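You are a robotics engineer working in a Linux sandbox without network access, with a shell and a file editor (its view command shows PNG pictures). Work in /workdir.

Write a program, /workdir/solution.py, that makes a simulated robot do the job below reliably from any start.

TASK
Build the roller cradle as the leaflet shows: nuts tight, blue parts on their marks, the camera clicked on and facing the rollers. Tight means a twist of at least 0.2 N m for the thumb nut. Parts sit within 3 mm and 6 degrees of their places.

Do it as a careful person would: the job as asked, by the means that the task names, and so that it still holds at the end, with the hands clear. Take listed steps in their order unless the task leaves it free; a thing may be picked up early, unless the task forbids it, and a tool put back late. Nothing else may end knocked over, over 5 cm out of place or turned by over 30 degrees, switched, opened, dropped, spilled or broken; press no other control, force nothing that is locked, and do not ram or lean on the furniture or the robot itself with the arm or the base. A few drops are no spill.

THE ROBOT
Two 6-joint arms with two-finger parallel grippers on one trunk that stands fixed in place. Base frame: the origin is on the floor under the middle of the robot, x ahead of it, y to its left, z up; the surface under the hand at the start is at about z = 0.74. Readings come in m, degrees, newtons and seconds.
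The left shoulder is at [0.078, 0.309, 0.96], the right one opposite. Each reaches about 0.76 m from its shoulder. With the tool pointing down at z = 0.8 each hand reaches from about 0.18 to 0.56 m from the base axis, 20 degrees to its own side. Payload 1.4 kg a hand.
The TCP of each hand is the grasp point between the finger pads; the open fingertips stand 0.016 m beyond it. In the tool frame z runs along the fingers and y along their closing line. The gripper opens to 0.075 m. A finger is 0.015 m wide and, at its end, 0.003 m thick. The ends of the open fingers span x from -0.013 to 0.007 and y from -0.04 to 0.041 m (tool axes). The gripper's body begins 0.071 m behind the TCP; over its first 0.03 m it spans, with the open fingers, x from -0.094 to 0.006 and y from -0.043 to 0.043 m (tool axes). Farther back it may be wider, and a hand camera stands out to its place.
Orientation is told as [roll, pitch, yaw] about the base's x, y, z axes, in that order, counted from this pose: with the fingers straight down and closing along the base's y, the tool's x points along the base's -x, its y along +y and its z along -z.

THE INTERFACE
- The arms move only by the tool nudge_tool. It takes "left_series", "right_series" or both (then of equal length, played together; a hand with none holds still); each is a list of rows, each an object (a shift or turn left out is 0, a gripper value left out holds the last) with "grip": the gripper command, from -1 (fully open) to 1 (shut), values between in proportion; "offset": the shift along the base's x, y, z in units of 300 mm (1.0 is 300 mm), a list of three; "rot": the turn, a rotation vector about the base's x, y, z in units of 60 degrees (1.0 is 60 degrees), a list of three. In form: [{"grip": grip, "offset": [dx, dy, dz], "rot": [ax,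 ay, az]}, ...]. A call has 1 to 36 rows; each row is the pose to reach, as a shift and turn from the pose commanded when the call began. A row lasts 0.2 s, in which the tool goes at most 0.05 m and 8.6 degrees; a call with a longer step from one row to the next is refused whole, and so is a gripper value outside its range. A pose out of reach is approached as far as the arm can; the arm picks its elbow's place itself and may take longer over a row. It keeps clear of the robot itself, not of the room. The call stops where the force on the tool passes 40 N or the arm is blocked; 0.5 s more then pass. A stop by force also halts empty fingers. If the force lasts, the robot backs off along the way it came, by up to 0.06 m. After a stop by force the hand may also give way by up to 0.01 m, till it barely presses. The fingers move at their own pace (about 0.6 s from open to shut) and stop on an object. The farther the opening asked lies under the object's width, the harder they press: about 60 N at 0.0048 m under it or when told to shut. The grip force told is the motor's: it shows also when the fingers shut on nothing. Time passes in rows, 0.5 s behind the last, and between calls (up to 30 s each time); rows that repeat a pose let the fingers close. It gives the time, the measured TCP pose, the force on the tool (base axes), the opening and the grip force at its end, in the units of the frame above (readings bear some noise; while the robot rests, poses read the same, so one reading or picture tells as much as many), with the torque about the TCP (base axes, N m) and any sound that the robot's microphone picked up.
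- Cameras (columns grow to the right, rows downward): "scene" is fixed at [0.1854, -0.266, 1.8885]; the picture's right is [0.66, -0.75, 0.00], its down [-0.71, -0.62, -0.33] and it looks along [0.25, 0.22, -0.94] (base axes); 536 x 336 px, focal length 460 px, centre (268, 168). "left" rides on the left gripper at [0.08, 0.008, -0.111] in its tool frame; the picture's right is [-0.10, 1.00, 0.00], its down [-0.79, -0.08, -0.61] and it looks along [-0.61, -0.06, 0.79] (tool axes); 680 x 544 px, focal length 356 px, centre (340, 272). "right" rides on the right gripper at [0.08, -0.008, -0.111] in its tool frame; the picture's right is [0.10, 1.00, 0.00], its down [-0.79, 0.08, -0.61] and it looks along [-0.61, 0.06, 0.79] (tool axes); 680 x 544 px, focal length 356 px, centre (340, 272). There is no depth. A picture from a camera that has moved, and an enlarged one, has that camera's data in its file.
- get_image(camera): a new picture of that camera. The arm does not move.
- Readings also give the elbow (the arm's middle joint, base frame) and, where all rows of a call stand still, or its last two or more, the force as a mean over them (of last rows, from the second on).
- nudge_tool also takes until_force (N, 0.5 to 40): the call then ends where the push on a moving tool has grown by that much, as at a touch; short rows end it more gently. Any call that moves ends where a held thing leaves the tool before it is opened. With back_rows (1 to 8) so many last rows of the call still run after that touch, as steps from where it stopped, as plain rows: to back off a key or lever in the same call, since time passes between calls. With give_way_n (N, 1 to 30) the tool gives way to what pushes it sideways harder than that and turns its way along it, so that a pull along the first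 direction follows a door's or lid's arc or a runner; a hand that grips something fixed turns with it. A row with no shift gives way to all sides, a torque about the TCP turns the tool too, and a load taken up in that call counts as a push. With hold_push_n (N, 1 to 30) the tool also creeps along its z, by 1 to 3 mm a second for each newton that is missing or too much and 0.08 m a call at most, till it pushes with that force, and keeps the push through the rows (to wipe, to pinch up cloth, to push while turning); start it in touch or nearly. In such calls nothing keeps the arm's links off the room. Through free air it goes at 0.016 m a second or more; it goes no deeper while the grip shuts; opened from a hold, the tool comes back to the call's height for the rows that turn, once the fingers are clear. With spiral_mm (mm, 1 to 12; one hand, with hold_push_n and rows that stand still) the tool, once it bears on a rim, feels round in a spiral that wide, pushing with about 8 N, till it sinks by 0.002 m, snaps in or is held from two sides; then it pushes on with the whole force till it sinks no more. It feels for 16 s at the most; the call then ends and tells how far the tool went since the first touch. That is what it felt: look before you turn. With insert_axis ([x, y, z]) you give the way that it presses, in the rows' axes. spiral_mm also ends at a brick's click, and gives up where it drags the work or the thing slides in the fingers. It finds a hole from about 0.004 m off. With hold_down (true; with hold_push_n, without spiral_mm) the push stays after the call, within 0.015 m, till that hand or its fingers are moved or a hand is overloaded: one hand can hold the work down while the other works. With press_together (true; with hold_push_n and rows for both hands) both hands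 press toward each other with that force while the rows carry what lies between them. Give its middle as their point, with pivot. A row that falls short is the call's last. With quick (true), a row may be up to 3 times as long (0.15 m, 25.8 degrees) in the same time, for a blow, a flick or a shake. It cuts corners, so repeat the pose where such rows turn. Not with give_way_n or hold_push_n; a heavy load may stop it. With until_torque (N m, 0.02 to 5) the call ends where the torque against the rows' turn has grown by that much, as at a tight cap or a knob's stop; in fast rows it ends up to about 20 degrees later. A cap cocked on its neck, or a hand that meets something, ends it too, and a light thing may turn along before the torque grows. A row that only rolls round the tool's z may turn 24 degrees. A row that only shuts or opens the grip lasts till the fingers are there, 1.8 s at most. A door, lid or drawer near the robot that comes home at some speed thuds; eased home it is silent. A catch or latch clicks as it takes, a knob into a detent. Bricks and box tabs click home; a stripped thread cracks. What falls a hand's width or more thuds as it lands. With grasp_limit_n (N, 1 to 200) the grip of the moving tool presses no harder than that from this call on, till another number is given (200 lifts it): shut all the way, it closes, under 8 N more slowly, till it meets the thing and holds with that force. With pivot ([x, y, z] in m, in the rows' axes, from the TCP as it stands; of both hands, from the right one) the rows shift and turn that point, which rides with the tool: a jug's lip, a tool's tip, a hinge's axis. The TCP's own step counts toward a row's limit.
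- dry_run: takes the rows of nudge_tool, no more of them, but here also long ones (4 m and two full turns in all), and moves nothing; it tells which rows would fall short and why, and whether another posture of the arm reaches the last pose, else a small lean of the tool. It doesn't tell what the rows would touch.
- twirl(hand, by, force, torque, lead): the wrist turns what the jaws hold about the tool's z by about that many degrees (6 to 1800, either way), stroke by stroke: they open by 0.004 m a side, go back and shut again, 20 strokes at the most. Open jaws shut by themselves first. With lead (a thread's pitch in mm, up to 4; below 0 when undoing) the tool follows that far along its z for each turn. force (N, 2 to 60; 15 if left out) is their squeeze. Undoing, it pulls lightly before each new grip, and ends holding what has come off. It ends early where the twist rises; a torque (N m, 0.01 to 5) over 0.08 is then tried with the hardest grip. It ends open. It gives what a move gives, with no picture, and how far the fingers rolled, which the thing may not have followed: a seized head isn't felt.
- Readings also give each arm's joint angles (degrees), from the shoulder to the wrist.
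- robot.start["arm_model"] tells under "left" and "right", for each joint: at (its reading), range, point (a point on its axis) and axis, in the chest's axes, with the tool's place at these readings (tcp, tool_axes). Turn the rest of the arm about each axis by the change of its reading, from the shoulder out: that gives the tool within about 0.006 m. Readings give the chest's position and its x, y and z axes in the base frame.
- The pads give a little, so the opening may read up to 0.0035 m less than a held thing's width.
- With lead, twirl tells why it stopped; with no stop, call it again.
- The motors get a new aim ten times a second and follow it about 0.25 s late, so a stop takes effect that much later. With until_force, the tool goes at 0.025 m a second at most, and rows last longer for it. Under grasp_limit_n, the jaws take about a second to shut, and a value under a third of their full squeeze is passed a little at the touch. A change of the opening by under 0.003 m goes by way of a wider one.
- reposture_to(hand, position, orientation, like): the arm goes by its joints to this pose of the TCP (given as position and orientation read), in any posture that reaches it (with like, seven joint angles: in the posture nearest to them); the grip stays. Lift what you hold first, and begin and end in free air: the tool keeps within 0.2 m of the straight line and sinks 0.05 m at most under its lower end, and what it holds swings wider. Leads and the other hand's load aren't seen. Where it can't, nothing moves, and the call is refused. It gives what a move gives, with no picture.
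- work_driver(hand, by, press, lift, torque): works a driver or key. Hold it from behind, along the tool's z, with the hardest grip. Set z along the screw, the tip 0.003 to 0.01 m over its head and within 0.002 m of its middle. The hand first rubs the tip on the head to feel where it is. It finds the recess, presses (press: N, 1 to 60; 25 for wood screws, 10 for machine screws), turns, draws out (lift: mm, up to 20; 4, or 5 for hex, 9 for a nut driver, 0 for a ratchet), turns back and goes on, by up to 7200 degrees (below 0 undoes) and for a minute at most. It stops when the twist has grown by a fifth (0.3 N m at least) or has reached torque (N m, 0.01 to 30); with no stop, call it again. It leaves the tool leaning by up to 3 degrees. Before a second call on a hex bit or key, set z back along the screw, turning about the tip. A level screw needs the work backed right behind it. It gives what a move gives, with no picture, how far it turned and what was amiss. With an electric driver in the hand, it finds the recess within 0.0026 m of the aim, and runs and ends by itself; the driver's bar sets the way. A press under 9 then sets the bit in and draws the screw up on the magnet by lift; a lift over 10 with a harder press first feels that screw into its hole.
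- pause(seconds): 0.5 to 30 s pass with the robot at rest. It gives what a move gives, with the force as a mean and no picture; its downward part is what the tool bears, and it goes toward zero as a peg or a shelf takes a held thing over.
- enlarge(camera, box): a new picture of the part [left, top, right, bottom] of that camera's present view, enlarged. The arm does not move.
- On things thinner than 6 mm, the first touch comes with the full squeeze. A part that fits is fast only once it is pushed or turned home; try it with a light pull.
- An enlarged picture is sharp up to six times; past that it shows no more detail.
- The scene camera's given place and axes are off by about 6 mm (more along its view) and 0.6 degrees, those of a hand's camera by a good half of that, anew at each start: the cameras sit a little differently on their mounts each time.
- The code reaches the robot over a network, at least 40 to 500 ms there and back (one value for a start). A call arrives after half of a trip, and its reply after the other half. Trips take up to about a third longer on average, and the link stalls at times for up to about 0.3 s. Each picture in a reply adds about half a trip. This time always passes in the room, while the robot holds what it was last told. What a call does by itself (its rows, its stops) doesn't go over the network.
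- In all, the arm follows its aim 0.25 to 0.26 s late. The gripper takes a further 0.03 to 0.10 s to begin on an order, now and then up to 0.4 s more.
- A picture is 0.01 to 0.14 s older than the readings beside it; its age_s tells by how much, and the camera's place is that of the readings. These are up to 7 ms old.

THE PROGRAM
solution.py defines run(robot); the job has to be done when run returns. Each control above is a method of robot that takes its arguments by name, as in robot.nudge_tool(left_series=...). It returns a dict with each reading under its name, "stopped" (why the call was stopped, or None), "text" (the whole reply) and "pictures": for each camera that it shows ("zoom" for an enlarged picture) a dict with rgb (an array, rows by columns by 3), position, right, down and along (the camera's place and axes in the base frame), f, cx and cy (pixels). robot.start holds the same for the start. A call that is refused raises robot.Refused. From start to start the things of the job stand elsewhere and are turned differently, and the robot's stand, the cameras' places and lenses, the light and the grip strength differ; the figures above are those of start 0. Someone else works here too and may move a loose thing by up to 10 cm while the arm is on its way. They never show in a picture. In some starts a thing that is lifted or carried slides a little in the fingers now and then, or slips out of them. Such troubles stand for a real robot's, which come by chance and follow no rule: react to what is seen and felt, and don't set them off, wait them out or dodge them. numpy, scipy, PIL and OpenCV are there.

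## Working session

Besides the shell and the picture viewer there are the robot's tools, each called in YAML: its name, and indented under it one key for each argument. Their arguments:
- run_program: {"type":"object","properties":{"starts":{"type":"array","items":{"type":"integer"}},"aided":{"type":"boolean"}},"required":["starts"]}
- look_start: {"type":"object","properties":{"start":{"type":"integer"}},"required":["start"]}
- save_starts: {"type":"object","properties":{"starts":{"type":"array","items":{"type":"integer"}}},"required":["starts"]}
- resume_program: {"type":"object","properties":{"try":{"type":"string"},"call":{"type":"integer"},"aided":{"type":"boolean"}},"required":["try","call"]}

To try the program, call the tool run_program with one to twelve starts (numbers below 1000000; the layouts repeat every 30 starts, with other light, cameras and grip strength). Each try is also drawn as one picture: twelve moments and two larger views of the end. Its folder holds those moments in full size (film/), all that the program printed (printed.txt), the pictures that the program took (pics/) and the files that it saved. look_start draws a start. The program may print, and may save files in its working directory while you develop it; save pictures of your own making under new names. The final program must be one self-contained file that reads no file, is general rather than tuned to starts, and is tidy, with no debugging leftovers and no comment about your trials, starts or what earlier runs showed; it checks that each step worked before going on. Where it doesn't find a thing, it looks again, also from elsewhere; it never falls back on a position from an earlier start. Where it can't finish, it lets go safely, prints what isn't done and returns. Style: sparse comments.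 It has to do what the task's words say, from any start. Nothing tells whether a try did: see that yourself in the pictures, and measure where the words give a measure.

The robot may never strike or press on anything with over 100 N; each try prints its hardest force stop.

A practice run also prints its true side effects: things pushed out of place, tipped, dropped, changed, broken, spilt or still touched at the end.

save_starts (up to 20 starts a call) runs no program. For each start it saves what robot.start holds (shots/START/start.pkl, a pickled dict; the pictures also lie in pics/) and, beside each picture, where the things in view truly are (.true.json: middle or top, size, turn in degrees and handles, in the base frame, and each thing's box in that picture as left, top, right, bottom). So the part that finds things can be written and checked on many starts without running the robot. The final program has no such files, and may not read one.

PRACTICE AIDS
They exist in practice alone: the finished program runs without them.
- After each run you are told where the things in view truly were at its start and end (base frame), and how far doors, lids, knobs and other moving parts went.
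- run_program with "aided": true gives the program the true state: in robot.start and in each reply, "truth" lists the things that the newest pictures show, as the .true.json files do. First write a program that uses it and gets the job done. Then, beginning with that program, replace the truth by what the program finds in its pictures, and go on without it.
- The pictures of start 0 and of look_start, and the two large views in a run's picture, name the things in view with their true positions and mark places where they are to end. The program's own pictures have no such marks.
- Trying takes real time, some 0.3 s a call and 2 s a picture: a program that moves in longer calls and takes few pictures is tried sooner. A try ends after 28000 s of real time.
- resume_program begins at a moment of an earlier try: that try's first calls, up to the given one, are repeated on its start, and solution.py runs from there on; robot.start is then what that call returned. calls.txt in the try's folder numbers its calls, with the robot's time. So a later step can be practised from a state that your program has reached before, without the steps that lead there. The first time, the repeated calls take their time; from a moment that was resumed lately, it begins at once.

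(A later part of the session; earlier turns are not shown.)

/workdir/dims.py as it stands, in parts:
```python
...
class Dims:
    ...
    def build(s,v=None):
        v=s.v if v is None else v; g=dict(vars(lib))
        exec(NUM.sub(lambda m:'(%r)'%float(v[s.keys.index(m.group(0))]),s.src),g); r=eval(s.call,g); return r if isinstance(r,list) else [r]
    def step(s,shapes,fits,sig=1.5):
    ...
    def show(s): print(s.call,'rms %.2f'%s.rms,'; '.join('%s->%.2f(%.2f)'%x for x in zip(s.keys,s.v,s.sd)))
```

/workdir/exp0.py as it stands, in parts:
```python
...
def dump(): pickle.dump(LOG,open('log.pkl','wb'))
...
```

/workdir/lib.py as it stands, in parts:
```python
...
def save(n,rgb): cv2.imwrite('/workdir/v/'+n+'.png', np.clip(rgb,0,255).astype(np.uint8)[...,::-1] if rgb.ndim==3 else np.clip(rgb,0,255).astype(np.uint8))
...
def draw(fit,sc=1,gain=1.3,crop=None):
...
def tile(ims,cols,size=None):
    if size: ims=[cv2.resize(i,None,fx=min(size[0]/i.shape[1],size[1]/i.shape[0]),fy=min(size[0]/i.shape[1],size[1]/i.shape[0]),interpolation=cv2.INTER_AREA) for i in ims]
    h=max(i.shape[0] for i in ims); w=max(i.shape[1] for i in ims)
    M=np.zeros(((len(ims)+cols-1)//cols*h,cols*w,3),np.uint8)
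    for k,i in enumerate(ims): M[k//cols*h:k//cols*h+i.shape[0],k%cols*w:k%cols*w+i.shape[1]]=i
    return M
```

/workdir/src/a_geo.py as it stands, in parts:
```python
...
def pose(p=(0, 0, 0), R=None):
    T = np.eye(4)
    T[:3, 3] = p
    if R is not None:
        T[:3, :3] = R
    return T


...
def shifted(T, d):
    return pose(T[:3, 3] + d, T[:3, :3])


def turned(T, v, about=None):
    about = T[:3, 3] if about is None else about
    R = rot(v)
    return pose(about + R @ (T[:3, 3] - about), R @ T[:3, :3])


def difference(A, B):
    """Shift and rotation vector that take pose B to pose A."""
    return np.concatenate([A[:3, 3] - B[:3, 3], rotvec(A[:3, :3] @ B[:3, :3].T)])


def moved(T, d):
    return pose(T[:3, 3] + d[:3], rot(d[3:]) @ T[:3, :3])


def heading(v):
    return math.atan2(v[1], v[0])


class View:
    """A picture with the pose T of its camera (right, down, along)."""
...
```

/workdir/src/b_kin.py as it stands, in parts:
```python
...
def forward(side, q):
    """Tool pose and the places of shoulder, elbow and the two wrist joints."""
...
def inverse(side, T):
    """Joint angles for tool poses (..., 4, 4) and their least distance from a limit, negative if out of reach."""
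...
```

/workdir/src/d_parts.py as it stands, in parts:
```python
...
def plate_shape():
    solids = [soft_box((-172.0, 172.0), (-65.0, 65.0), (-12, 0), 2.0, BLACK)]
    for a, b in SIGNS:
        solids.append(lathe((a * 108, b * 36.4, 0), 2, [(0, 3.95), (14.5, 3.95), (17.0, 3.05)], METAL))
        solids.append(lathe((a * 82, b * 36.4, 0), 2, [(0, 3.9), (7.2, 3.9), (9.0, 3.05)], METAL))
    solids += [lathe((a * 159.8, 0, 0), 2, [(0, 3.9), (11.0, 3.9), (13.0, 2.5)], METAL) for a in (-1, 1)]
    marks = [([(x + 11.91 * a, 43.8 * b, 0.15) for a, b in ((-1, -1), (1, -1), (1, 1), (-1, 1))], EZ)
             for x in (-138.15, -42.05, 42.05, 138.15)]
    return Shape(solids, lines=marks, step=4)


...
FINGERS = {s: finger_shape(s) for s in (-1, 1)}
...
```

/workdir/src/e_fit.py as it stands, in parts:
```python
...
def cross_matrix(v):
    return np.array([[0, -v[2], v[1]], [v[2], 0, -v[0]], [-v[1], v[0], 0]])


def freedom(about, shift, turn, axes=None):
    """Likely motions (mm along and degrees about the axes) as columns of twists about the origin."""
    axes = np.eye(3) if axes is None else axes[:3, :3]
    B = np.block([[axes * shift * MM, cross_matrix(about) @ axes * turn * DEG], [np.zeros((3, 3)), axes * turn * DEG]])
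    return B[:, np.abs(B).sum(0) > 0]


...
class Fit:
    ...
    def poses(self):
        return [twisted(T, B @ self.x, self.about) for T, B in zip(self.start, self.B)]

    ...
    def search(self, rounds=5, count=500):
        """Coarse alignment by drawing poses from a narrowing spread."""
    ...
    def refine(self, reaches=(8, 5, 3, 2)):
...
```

```bash
cd /workdir
sed -i 's/soft_box((-172.0, 172.0), (-65.0, 65.0), (-12, 0), 2.0, BLACK)/soft_box((-171.9, 171.9), (-64.87, 64.87), (-12, -0.1), 1.8, BLACK)/; s/11.91 \* a, 43.8 \* b, 0.15/11.83 * a, 43.81 * b, 0.28/; s/138.15/138.12/g' src/d_parts.py
cat > src/f_cal.py <<'EOF'


# ---------------------------------------------------------------- where a hand truly is

UNITS = np.array([MM] * 3 + [DEG] * 3)
MOUNT = {'left': pose([0.0805, 0.0079, -0.1107], rot([-0.4967, -0.5463, 1.6015])),
         'right': pose([0.0805, -0.0079, -0.1107], rot([-0.5339, -0.483, 1.4154]))}


def joint_axes(side, q):
    T, joints = forward(side, q)
    swung = rot(EZ * q[0])
    wrist_yaw = -swung @ rot(EY * q[1:4].sum()) @ EX
    axes = np.array([EZ, swung[:, 1], swung[:, 1], swung[:, 1], wrist_yaw, T[:3, 2]])
    return T, np.vstack([ARM_BASE[side], joints, joints[3]]), axes


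def jacobian(side, q):
    T, places, axes = joint_axes(side, q)
    return np.vstack([np.cross(axes, T[:3, 3] - places).T, axes.T])


def gravity_torques(side, q):
    T, places, axes = joint_axes(side, q)
    centres = np.array([places[1:3].mean(0), places[2:4].mean(0), places[3], places[4], places[4] + 0.07 * T[:3, 2]])
    weights = np.array([10, 10, 5, 4, 8]) * (np.arange(6)[:, None] <= (1, 2, 2, 3, 5))
    return (np.cross(weights @ centres - weights.sum(1)[:, None] * places, -EZ) * axes).sum(1)


def lever(arm):
    """Takes a shift and turn at one point to those of a point that lies `arm` from it."""
    return np.block([[np.eye(3), -cross_matrix(arm)], [np.zeros((3, 3)), np.eye(3)]])


class Calibration:
    """Kalman filter for what lies between an arm's readings and its true pose, fed by the hand's camera."""
    ZERO, SAG, PLAY, WINDUP, BASE, CAMERA, LOCAL = range(7)
    SPREAD = np.array([np.array([0.5, 1.2, 1.2, 2.2, 1.2, 1]) * DEG, np.array([0, 0.08, 0.1, 0.7, 0.9, 0]) * DEG,
                       np.array([0.1, 0.03, 0.03, 0.03, 0.04, 0.04]) * DEG, [0.3, 0.06, 0.06, 0.06, 0.1, 0.1],
                       [7, 7, 2, 0.7, 1.2, 0.7] * UNITS, [3.5, 3.5, 4.5, 0.4, 0.4, 0.4] * UNITS,
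                       [0.6, 0.6, 0.6, 0.12, 0.12, 0.12] * UNITS])

    def __init__(self, side):
        self.side = side
        self.x = np.zeros((7, 6))
        self.P = np.diag(self.SPREAD.ravel() ** 2)

    @property
    def mount(self):
        return moved(MOUNT[self.side], self.x[self.CAMERA])

    @property
    def base(self):
        return shifted(turned(np.eye(4), self.x[self.BASE, 3:], ARM_BASE[self.side]), self.x[self.BASE, :3])

    def factors(self, q, play, lag):
        return np.array([np.ones(6), gravity_torques(self.side, q), play + np.zeros(6), lag + np.zeros(6)])

    def tool(self, q, play=0.0, lag=0.0):
        true_q = q + (self.x[:4] * self.factors(q, play, lag)).sum(0)
        return moved(self.base @ forward(self.side, true_q)[0], self.x[self.LOCAL])

    def joints(self, T):
        """The readings at which the tool truly has pose T."""
        true_q = inverse(self.side, inv(self.base) @ moved(T, -self.x[self.LOCAL]))[0]
        q = true_q - self.x[self.ZERO]
        return q - self.x[self.SAG] * gravity_torques(self.side, q)

    def room(self, T):
        """Joint readings, roughly, and their distance from the limits, for many poses at once."""
        q, room = inverse(self.side, inv(self.base) @ T)
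        q = q - self.x[self.ZERO]
        return q, np.minimum(np.minimum(q - LIMITS[:, 0], LIMITS[:, 1] - q).min(-1), room + 3 * DEG)

    def sensitivity(self, q, play, lag):
        """How the camera's pose, taken at the TCP, follows the unknowns."""
        T, J = self.tool(q, play, lag), jacobian(self.side, q + self.x[self.ZERO])
        mount = lever(-T[:3, :3] @ self.mount[:3, 3]) @ np.kron(np.eye(2), T[:3, :3])
        return np.hstack([J * f for f in self.factors(q, play, lag)]
                         + [lever(T[:3, 3] - ARM_BASE[self.side]), mount, np.eye(6)])

    def forget(self, share):
        keep = np.ones(self.x.shape)
        keep[self.LOCAL] = 1 - share
        self.x *= keep
        self.P = self.P * np.outer(keep, keep) + np.diag(((1 - keep ** 2) * self.SPREAD ** 2).ravel())

    def update(self, H, miss, cov, gate=6.0):
        S = H @ self.P @ H.T + cov
        if miss @ np.linalg.solve(S, miss) > gate ** 2:
            return False
        gain = np.linalg.solve(S, H @ self.P).T
        self.x += (gain @ miss).reshape(self.x.shape)
        self.P -= gain @ S @ gain.T
        return True
EOF
cat > t8.py <<'EOF'
from lib import *
out=pickle.load(open('cal.pkl','rb'))
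np.set_printoptions(precision=2)
q=np.array([.3,.5,1.2,1,.3,.4]); print(np.abs(jacobian('left',q)-np.array([difference(forward('left',q+e*1e-6)[0],forward('left',q)[0])/1e-6 for e in np.eye(6)]).T).max())
C={}; M=[]
for k,v in out.items():
    h=k[1]; c=Calibration(h); qp=np.zeros(6); m=[]
    for x in v:
        q=inverse(h,x[2])[0]; st=(q,np.sign(q-qp),inverse(h,x[1])[0]-q); qp=q
        if x[0]!='big': continue
        c.forget(1); miss=difference(x[3]@inv(c.mount),c.tool(*st)); m.append(miss/UNITS)
        if not c.update(c.sensitivity(*st),miss,np.diag(([.1]*3+[.03]*3)*UNITS)**2): print('gate')
    M.append(m); C[k]=c.__dict__; print(k,c.x[0]/DEG,c.x[4]/UNITS,c.x[5]/UNITS)
print(np.sqrt((np.array(M)**2).mean(0))[:12])
pickle.dump(C,open('calib7.pkl','wb'))
EOF
python3 t3.py > /dev/null; python3 t8.py
cat > t9.py <<'EOF'
from dims import *
C=pickle.load(open('calib7.pkl','rb'))
def views(name):
    V=[]
    for st in (37,67,7):
        for l in pickle.load(open(f'runs/006_start{st}/log.pkl','rb')):
            if l[0]=='pic' and l[5] in name:
                h=l[1]; c=Calibration(h); c.__dict__=C[st,h]; v=View(l[4]); q=inverse(h,v.T@inv(MOUNT[h]))[0]; lag=inverse(h,l[2])[0]-q
                T=c.tool(q,np.sign(lag),lag); v.T=T@c.mount; v.tool=T; v.tag=l[5]
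                v.bl=[(FINGERS[s],T@pose([0,s*.0375,0])) for s in (-1,1)]; V.append(v)
    return V
def at(x,y,yaw,z=.74): return pose([x,y,z],rot(EZ*yaw*DEG))
PARTS={'bracket':(['bracket_shape'],at(.298,.145,-43)),'saddle':(['foot','saddle_shape'],at(.303,.237,-93)),'stop':(['foot','stop_shape'],at(.357,.359,145)),
 'nut':(['nut_shape'],at(.477,.24,0)),'post':(['foot','post_shape'],at(.592,-.071,150)),'roller':(['roller_shape'],at(.398,-.431,-56,.77)),'rail':(['rail_shape'],at(.335,-.075,-104))}
def run(name,fn,T0,tags=None,wide=1,scale=False):
    V=views(tags or [name]); d=Dims(fn,name+'_shape()'); Ts=[T0]*len(V)
    for it in range(12):
        sh=d.build()
        fits=[Fit(v,[(sh[0],T0)],[(freedom(T0[:3,3]+[0,0,.02],.6,.25),[0]),(freedom(T0[:3,3],np.array([1,1,0])*(wide if it<4 else .01),np.array([0,0,1])*(wide if it<4 else .01)),[0])],v.bl) for v in V]
        if it==0 and wide>1: [f.search(6) for f in fits]
        [f.refine((14,10,8) if it<4 else (10,8,6,5) if it<8 else (10,8,5,4,3)) for f in fits]
        fits=[f for f in fits if f.support[0]>.25 and f.seen[0]>30]
        dd=np.median([difference(f.poses()[0],T0) for f in fits],0); T0=moved(T0,dd*[1,1,0,0,0,1])
        if it>0: d.step(sh,fits)
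    d.show(); print('   pose',T0[:3,3],heading(T0[:,0])/DEG,'z off',dd[2]/MM,'support',np.mean([f.support[0] for f in fits]).round(2),len(fits))
    return fits
if __name__=='__main__':
    ims=[]
    for n in sys.argv[1:]:
        fits=run(n,*PARTS[n]); ims+=[draw(f,2,crop=0) for f in fits[3:9:3]]
    save('a',tile(ims,4,(420,420)))
EOF
python3 t9.py bracket saddle stop nut post roller
```

```text
2.0909143275127384e-07
(7, 'left') [ 0.02  0.23  0.12 -2.94 -1.55 -0.84] [-10.6    7.3   -0.27   0.2   -1.12  -0.14] [ 3.23 -1.97  1.85 -0.1  -0.04 -0.08]
(7, 'right') [-0.13  0.29  0.77 -1.68 -0.42 -1.03] [-7.68  4.84 -0.27 -0.19 -1.48 -0.28] [-3.66 -5.41  1.03 -0.13 -0.12  0.03]
(37, 'left') [ 0.1   0.08  0.04 -2.63 -1.52 -0.9 ] [-9.88  6.76 -0.16  0.2  -0.89 -0.15] [-4.91 -1.08  5.83  0.32 -0.39 -0.05]
(37, 'right') [-0.15  0.35  0.6  -1.6  -0.34 -1.1 ] [-7.09  3.89  0.54 -0.09 -1.39 -0.26] [ 1.93 -0.87 -7.27  0.1  -0.01 -0.11]
(67, 'left') [ 0.09 -0.07  0.09 -2.62 -1.56 -0.56] [-10.51   6.56  -0.45   0.29  -1.02  -0.14] [ 0.64  0.63 -2.94 -0.07  0.2  -0.11]
(67, 'right') [-0.12  0.66  0.64 -1.5  -0.33 -1.01] [-7.8   4.15  0.42 -0.01 -1.63 -0.21] [-5.51  0.79  2.48  0.12 -0.11 -0.07]
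[[3.7  4.55 3.85 1.27 1.87 0.61]
 [2.95 2.07 2.27 0.16 0.18 0.33]
 [1.15 1.45 1.44 0.08 0.25 0.18]
 [0.82 1.31 0.5  0.09 0.11 0.23]
 [1.33 1.48 0.7  0.17 0.17 0.05]
 [2.85 1.75 1.11 0.22 0.2  0.12]
 [0.56 1.   0.42 0.21 0.03 0.15]
 [0.22 0.69 0.66 0.07 0.08 0.19]
 [0.64 0.38 0.21 0.04 0.07 0.1 ]
 [0.49 0.48 0.3  0.03 0.07 0.07]
 [0.33 0.59 0.5  0.04 0.08 0.11]
 [0.64 0.41 0.36 0.04 0.04 0.05]]
bracket_shape() rms 0.48 6.0->6.01(0.03); 4.0->4.25(0.04); 4.5->4.42(0.01); 13.0->13.03(0.02); 26.0->23.57(0.05); 4.2->4.36(0.02); 13.01->13.05(0.03); 16.0->15.59(0.02); 20.0->19.94(0.03); 40.0->39.50(0.05)
   pose [0.2982 0.1473 0.74  ] -43.77286521283462 z off -0.22540282672889322 support 0.87 21
saddle_shape() rms 0.45 12.0->12.43(0.03); 11.5->11.62(0.10); 10.4->10.47(0.03); 1.5->1.45(0.12); 18.0->18.99(0.06); 26.0->27.13(0.05); 12.5->12.48(0.01); 29.0->29.41(0.12); 8.5->8.49(0.01); 46.0->45.69(0.06); 25.0->26.61(0.02); 19.0->19.62(0.02); 52.0->51.72(0.07); 2.0->1.30(0.03); 54.0->53.78(0.06)
   pose [0.3043 0.2398 0.74  ] -92.96661452765814 z off -0.07471388332613849 support 0.91 21
stop_shape() rms 0.43 12.0->11.88(0.02); 11.5->11.99(0.19); 10.4->10.43(0.03); 1.5->1.27(0.11); 18.0->18.91(0.06); 26.0->26.21(0.05); 12.01->11.85(0.04); 2.0->1.76(0.04); 17.0->17.85(0.02); 1.51->1.77(0.09); 82.0->82.14(0.05); 15.0->14.96(0.03); 6.0->6.39(0.04)
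   pose [0.3596 0.3625 0.74  ] 144.28848659190564 z off 0.1350742199861532 support 0.94 21
nut_shape() rms 0.66 38.0->38.98(0.05); 13.2->13.09(0.02); 3.5->5.42(0.06); 7.0->6.92(0.02); 10.0->9.38(0.02); 1.5->3.25(0.07)
   pose [0.4785 0.2412 0.74  ] -0.07023359533896799 z off -0.14420281550442393 support 0.87 21
post_shape() rms 0.38 12.0->11.88(0.01); 11.5->11.82(0.11); 10.4->10.43(0.03); 1.5->1.13(0.08); 18.0->19.04(0.05); 26.0->26.36(0.03); 4.0->4.07(0.03); 6.0->6.06(0.03); 88.0->87.99(0.05); 94.5->94.41(0.05); 2.5->2.59(0.05); 4.5->4.64(0.08); 9.0->8.87(0.02); 10.0->8.91(0.03); 1.51->1.35(0.10)
   pose [ 0.5905 -0.0729  0.74  ] 149.4535467176595 z off -0.09690000750894878 support 0.95 21
roller_shape() rms 0.83 7.0->7.20(0.01); 15.5->15.15(0.03); 2.5->2.71(0.02); 11.0->10.85(0.03)
   pose [ 0.3935 -0.4312  0.77  ] -55.93169587912034 z off 0.4984484590594418 support 0.61 21
```

View /workdir/v/a.png

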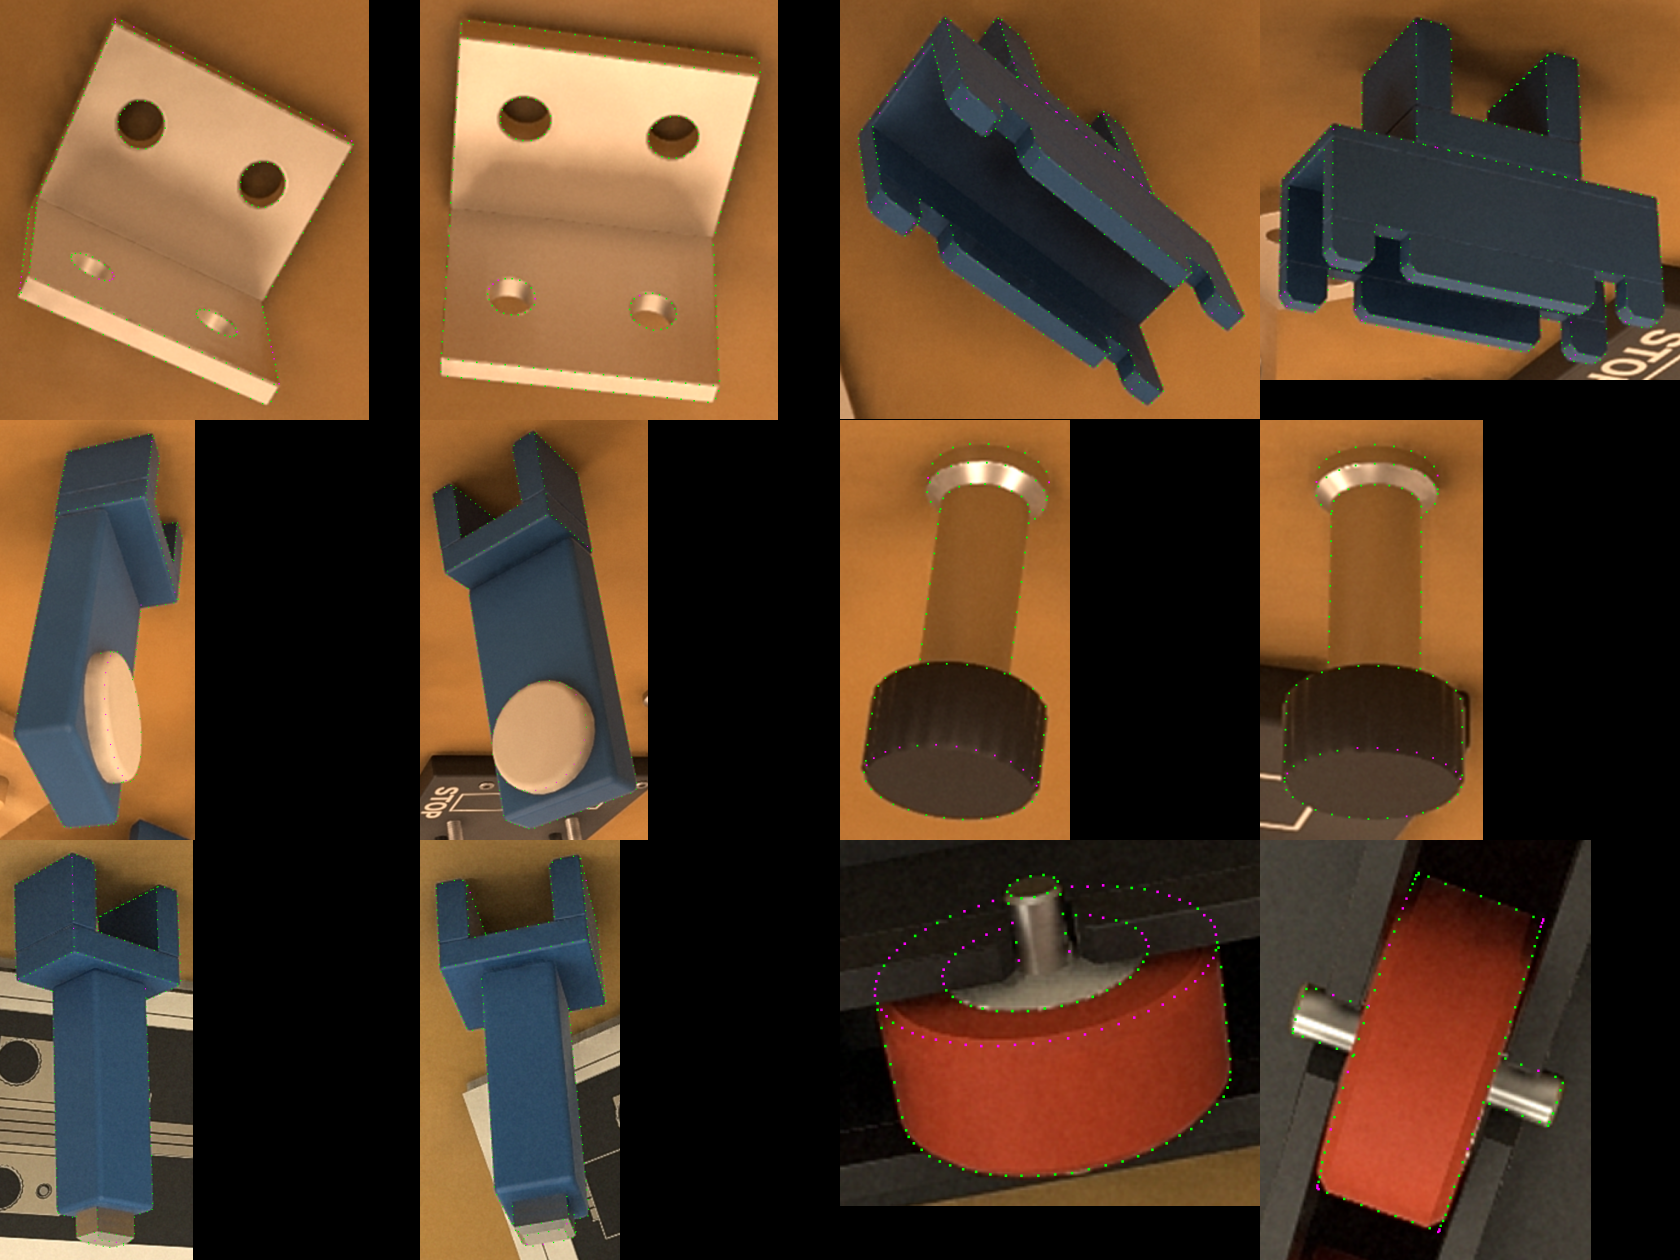

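```bash
cd /workdir && ls && wc -l src/*.py && cat src/a_geo.py src/b_kin.py
```

```text
__pycache__
cal.pkl
calib7.pkl
dims.py
exp0.py
lib.py
m.py
pics
runs
shots
solution.py
src
start0
t1.py
t2.py
t3.py
t4.py
t5.py
t6.py
t7.py
t8.py
t9.py
tr.py
v
  100 src/a_geo.py
   48 src/b_kin.py
  124 src/c_shape.py
   90 src/d_parts.py
  166 src/e_fit.py
   95 src/f_cal.py
  623 total
"""Builds the roller cradle: finds the parts by their shapes, plans the grasps and seats each part by sight and touch."""
import itertools
import math

import cv2
import numpy as np
from scipy.spatial import ConvexHull

MM = 0.001
DEG = math.pi / 180
TABLE_Z = 0.74
EX, EY, EZ = np.eye(3)


# ---------------------------------------------------------------- poses and pictures

def norm(v):
    return float(np.linalg.norm(v))


def unit(v):
    return v / np.maximum(np.linalg.norm(v, axis=-1, keepdims=True), 1e-12)


def wrap(a):
    return (a + math.pi) % (2 * math.pi) - math.pi


def rot(v):
    return cv2.Rodrigues(np.array(v, float))[0]


def rotvec(R):
    v = np.array([R[2, 1] - R[1, 2], R[0, 2] - R[2, 0], R[1, 0] - R[0, 1]]) / 2
    s, c = norm(v), (R[0, 0] + R[1, 1] + R[2, 2] - 1) / 2
    if c < -0.99:
        return cv2.Rodrigues(np.array(R[:3, :3]))[0].ravel()
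    return v * (math.atan2(s, c) / s) if s > 1e-12 else v


def pose(p=(0, 0, 0), R=None):
    T = np.eye(4)
    T[:3, 3] = p
    if R is not None:
        T[:3, :3] = R
    return T


def inv(T):
    return pose(-T[:3, 3] @ T[:3, :3], T[:3, :3].T)


def apply(T, points):
    return np.asarray(points) @ T[:3, :3].T + T[:3, 3]


def shifted(T, d):
    return pose(T[:3, 3] + d, T[:3, :3])


def turned(T, v, about=None):
    about = T[:3, 3] if about is None else about
    R = rot(v)
    return pose(about + R @ (T[:3, 3] - about), R @ T[:3, :3])


def difference(A, B):
    """Shift and rotation vector that take pose B to pose A."""
    return np.concatenate([A[:3, 3] - B[:3, 3], rotvec(A[:3, :3] @ B[:3, :3].T)])


def moved(T, d):
    return pose(T[:3, 3] + d[:3], rot(d[3:]) @ T[:3, :3])


def heading(v):
    return math.atan2(v[1], v[0])


class View:
    """A picture with the pose T of its camera (right, down, along)."""

    def __init__(self, picture):
        u, _, vt = np.linalg.svd(np.array([picture['right'], picture['down'], picture['along']], float).T)
        self.T = pose(picture['position'], u @ vt)
        self.f = float(picture['f'])
        self.c = np.array([picture['cx'], picture['cy']], float) - 0.5
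        self.rgb = np.asarray(picture['rgb'])

    def project(self, points):
        p = (np.asarray(points) - self.T[:3, 3]) @ self.T[:3, :3]
        return p[..., :2] / np.maximum(p[..., 2:], 1e-3) * self.f + self.c

    def rays(self, pixels):
        d = (np.asarray(pixels, float) - self.c) / self.f
        return d @ self.T[:3, :2].T + self.T[:3, 2]

    def at_height(self, pixels, z):
        d = self.rays(pixels)
        return self.T[:3, 3] + d * ((z - self.T[2, 3]) / np.minimum(d[..., 2:], -1e-3))


# ---------------------------------------------------------------- the arms' kinematics

ARM_BASE = {'left': np.array([0.06, 0.3, 0.96]), 'right': np.array([0.06, -0.3, 0.96])}
SHOULDER, UPPER, FORE, FORE_BEND, WRIST = 0.02, 0.264, 0.25224, 13.765 * DEG, 0.074
TCP_OFFSET = np.array([0.044, 0, 0.1663])
# swing, shoulder, elbow, wrist pitch, wrist yaw, roll
LIMITS = np.array([[-140, 140], [-88, 118], [15, 175], [-88, 88], [-88, 88], [-118, 118]]) * DEG


def forward(side, q):
    """Tool pose and the places of shoulder, elbow and the two wrist joints."""
    out = np.array([math.cos(q[0]), math.sin(q[0]), 0])
    across = np.array([-out[1], out[0], 0])

    def link(a):
        return math.sin(a) * out + math.cos(a) * EZ

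    pitch = q[1] + q[2] + q[3]
    joints = np.cumsum([ARM_BASE[side] + SHOULDER * out, UPPER * link(q[1]),
                        FORE * link(q[1] + q[2] - FORE_BEND), WRIST * link(pitch)], axis=0)
    z = math.cos(q[4]) * link(pitch) + math.sin(q[4]) * across
    y0 = math.cos(q[4]) * across - math.sin(q[4]) * link(pitch)
    x0 = link(pitch + math.pi / 2)
    c, s = math.cos(q[5]), math.sin(q[5])
    R = np.array([c * x0 + s * y0, c * y0 - s * x0, z]).T
    return pose(joints[3] + R @ TCP_OFFSET, R), joints


def inverse(side, T):
    """Joint angles for tool poses (..., 4, 4) and their least distance from a limit, negative if out of reach."""
    x, z = T[..., :3, 0], T[..., :3, 2]
    w = T[..., :3, 3] - T[..., :3, :3] @ TCP_OFFSET - ARM_BASE[side]
    swing = np.arctan2(w[..., 1], w[..., 0])
    c, s = np.cos(swing), np.sin(swing)
    pitch = (np.arctan2(z[..., 0] * c + z[..., 1] * s, z[..., 2]) + 1) % (2 * math.pi) - 1
    yaw = np.arcsin(np.clip(z[..., 1] * c - z[..., 0] * s, -1, 1))
    x_out, x_across = x[..., 0] * c + x[..., 1] * s, x[..., 1] * c - x[..., 0] * s
    sp, cp = np.sin(pitch), np.cos(pitch)
    roll = np.arctan2(np.cos(yaw) * x_across - np.sin(yaw) * (x_out * sp + x[..., 2] * cp), x_out * cp - x[..., 2] * sp)
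    r, h = np.hypot(w[..., 0], w[..., 1]) - SHOULDER - WRIST * sp, w[..., 2] - WRIST * cp
    stretch = (r * r + h * h - UPPER ** 2 - FORE ** 2) / (2 * UPPER * FORE)
    bend = np.arccos(np.clip(stretch, -1, 1))
    shoulder = np.arctan2(r, h) - np.arctan2(FORE * np.sin(bend), UPPER + FORE * np.cos(bend))
    q = np.stack([swing, shoulder, bend + FORE_BEND, pitch - shoulder - bend - FORE_BEND, yaw, roll], -1)
    room = np.minimum(q - LIMITS[:, 0], LIMITS[:, 1] - q).min(-1)
    return q, room - np.maximum(stretch - 1, 0)
```

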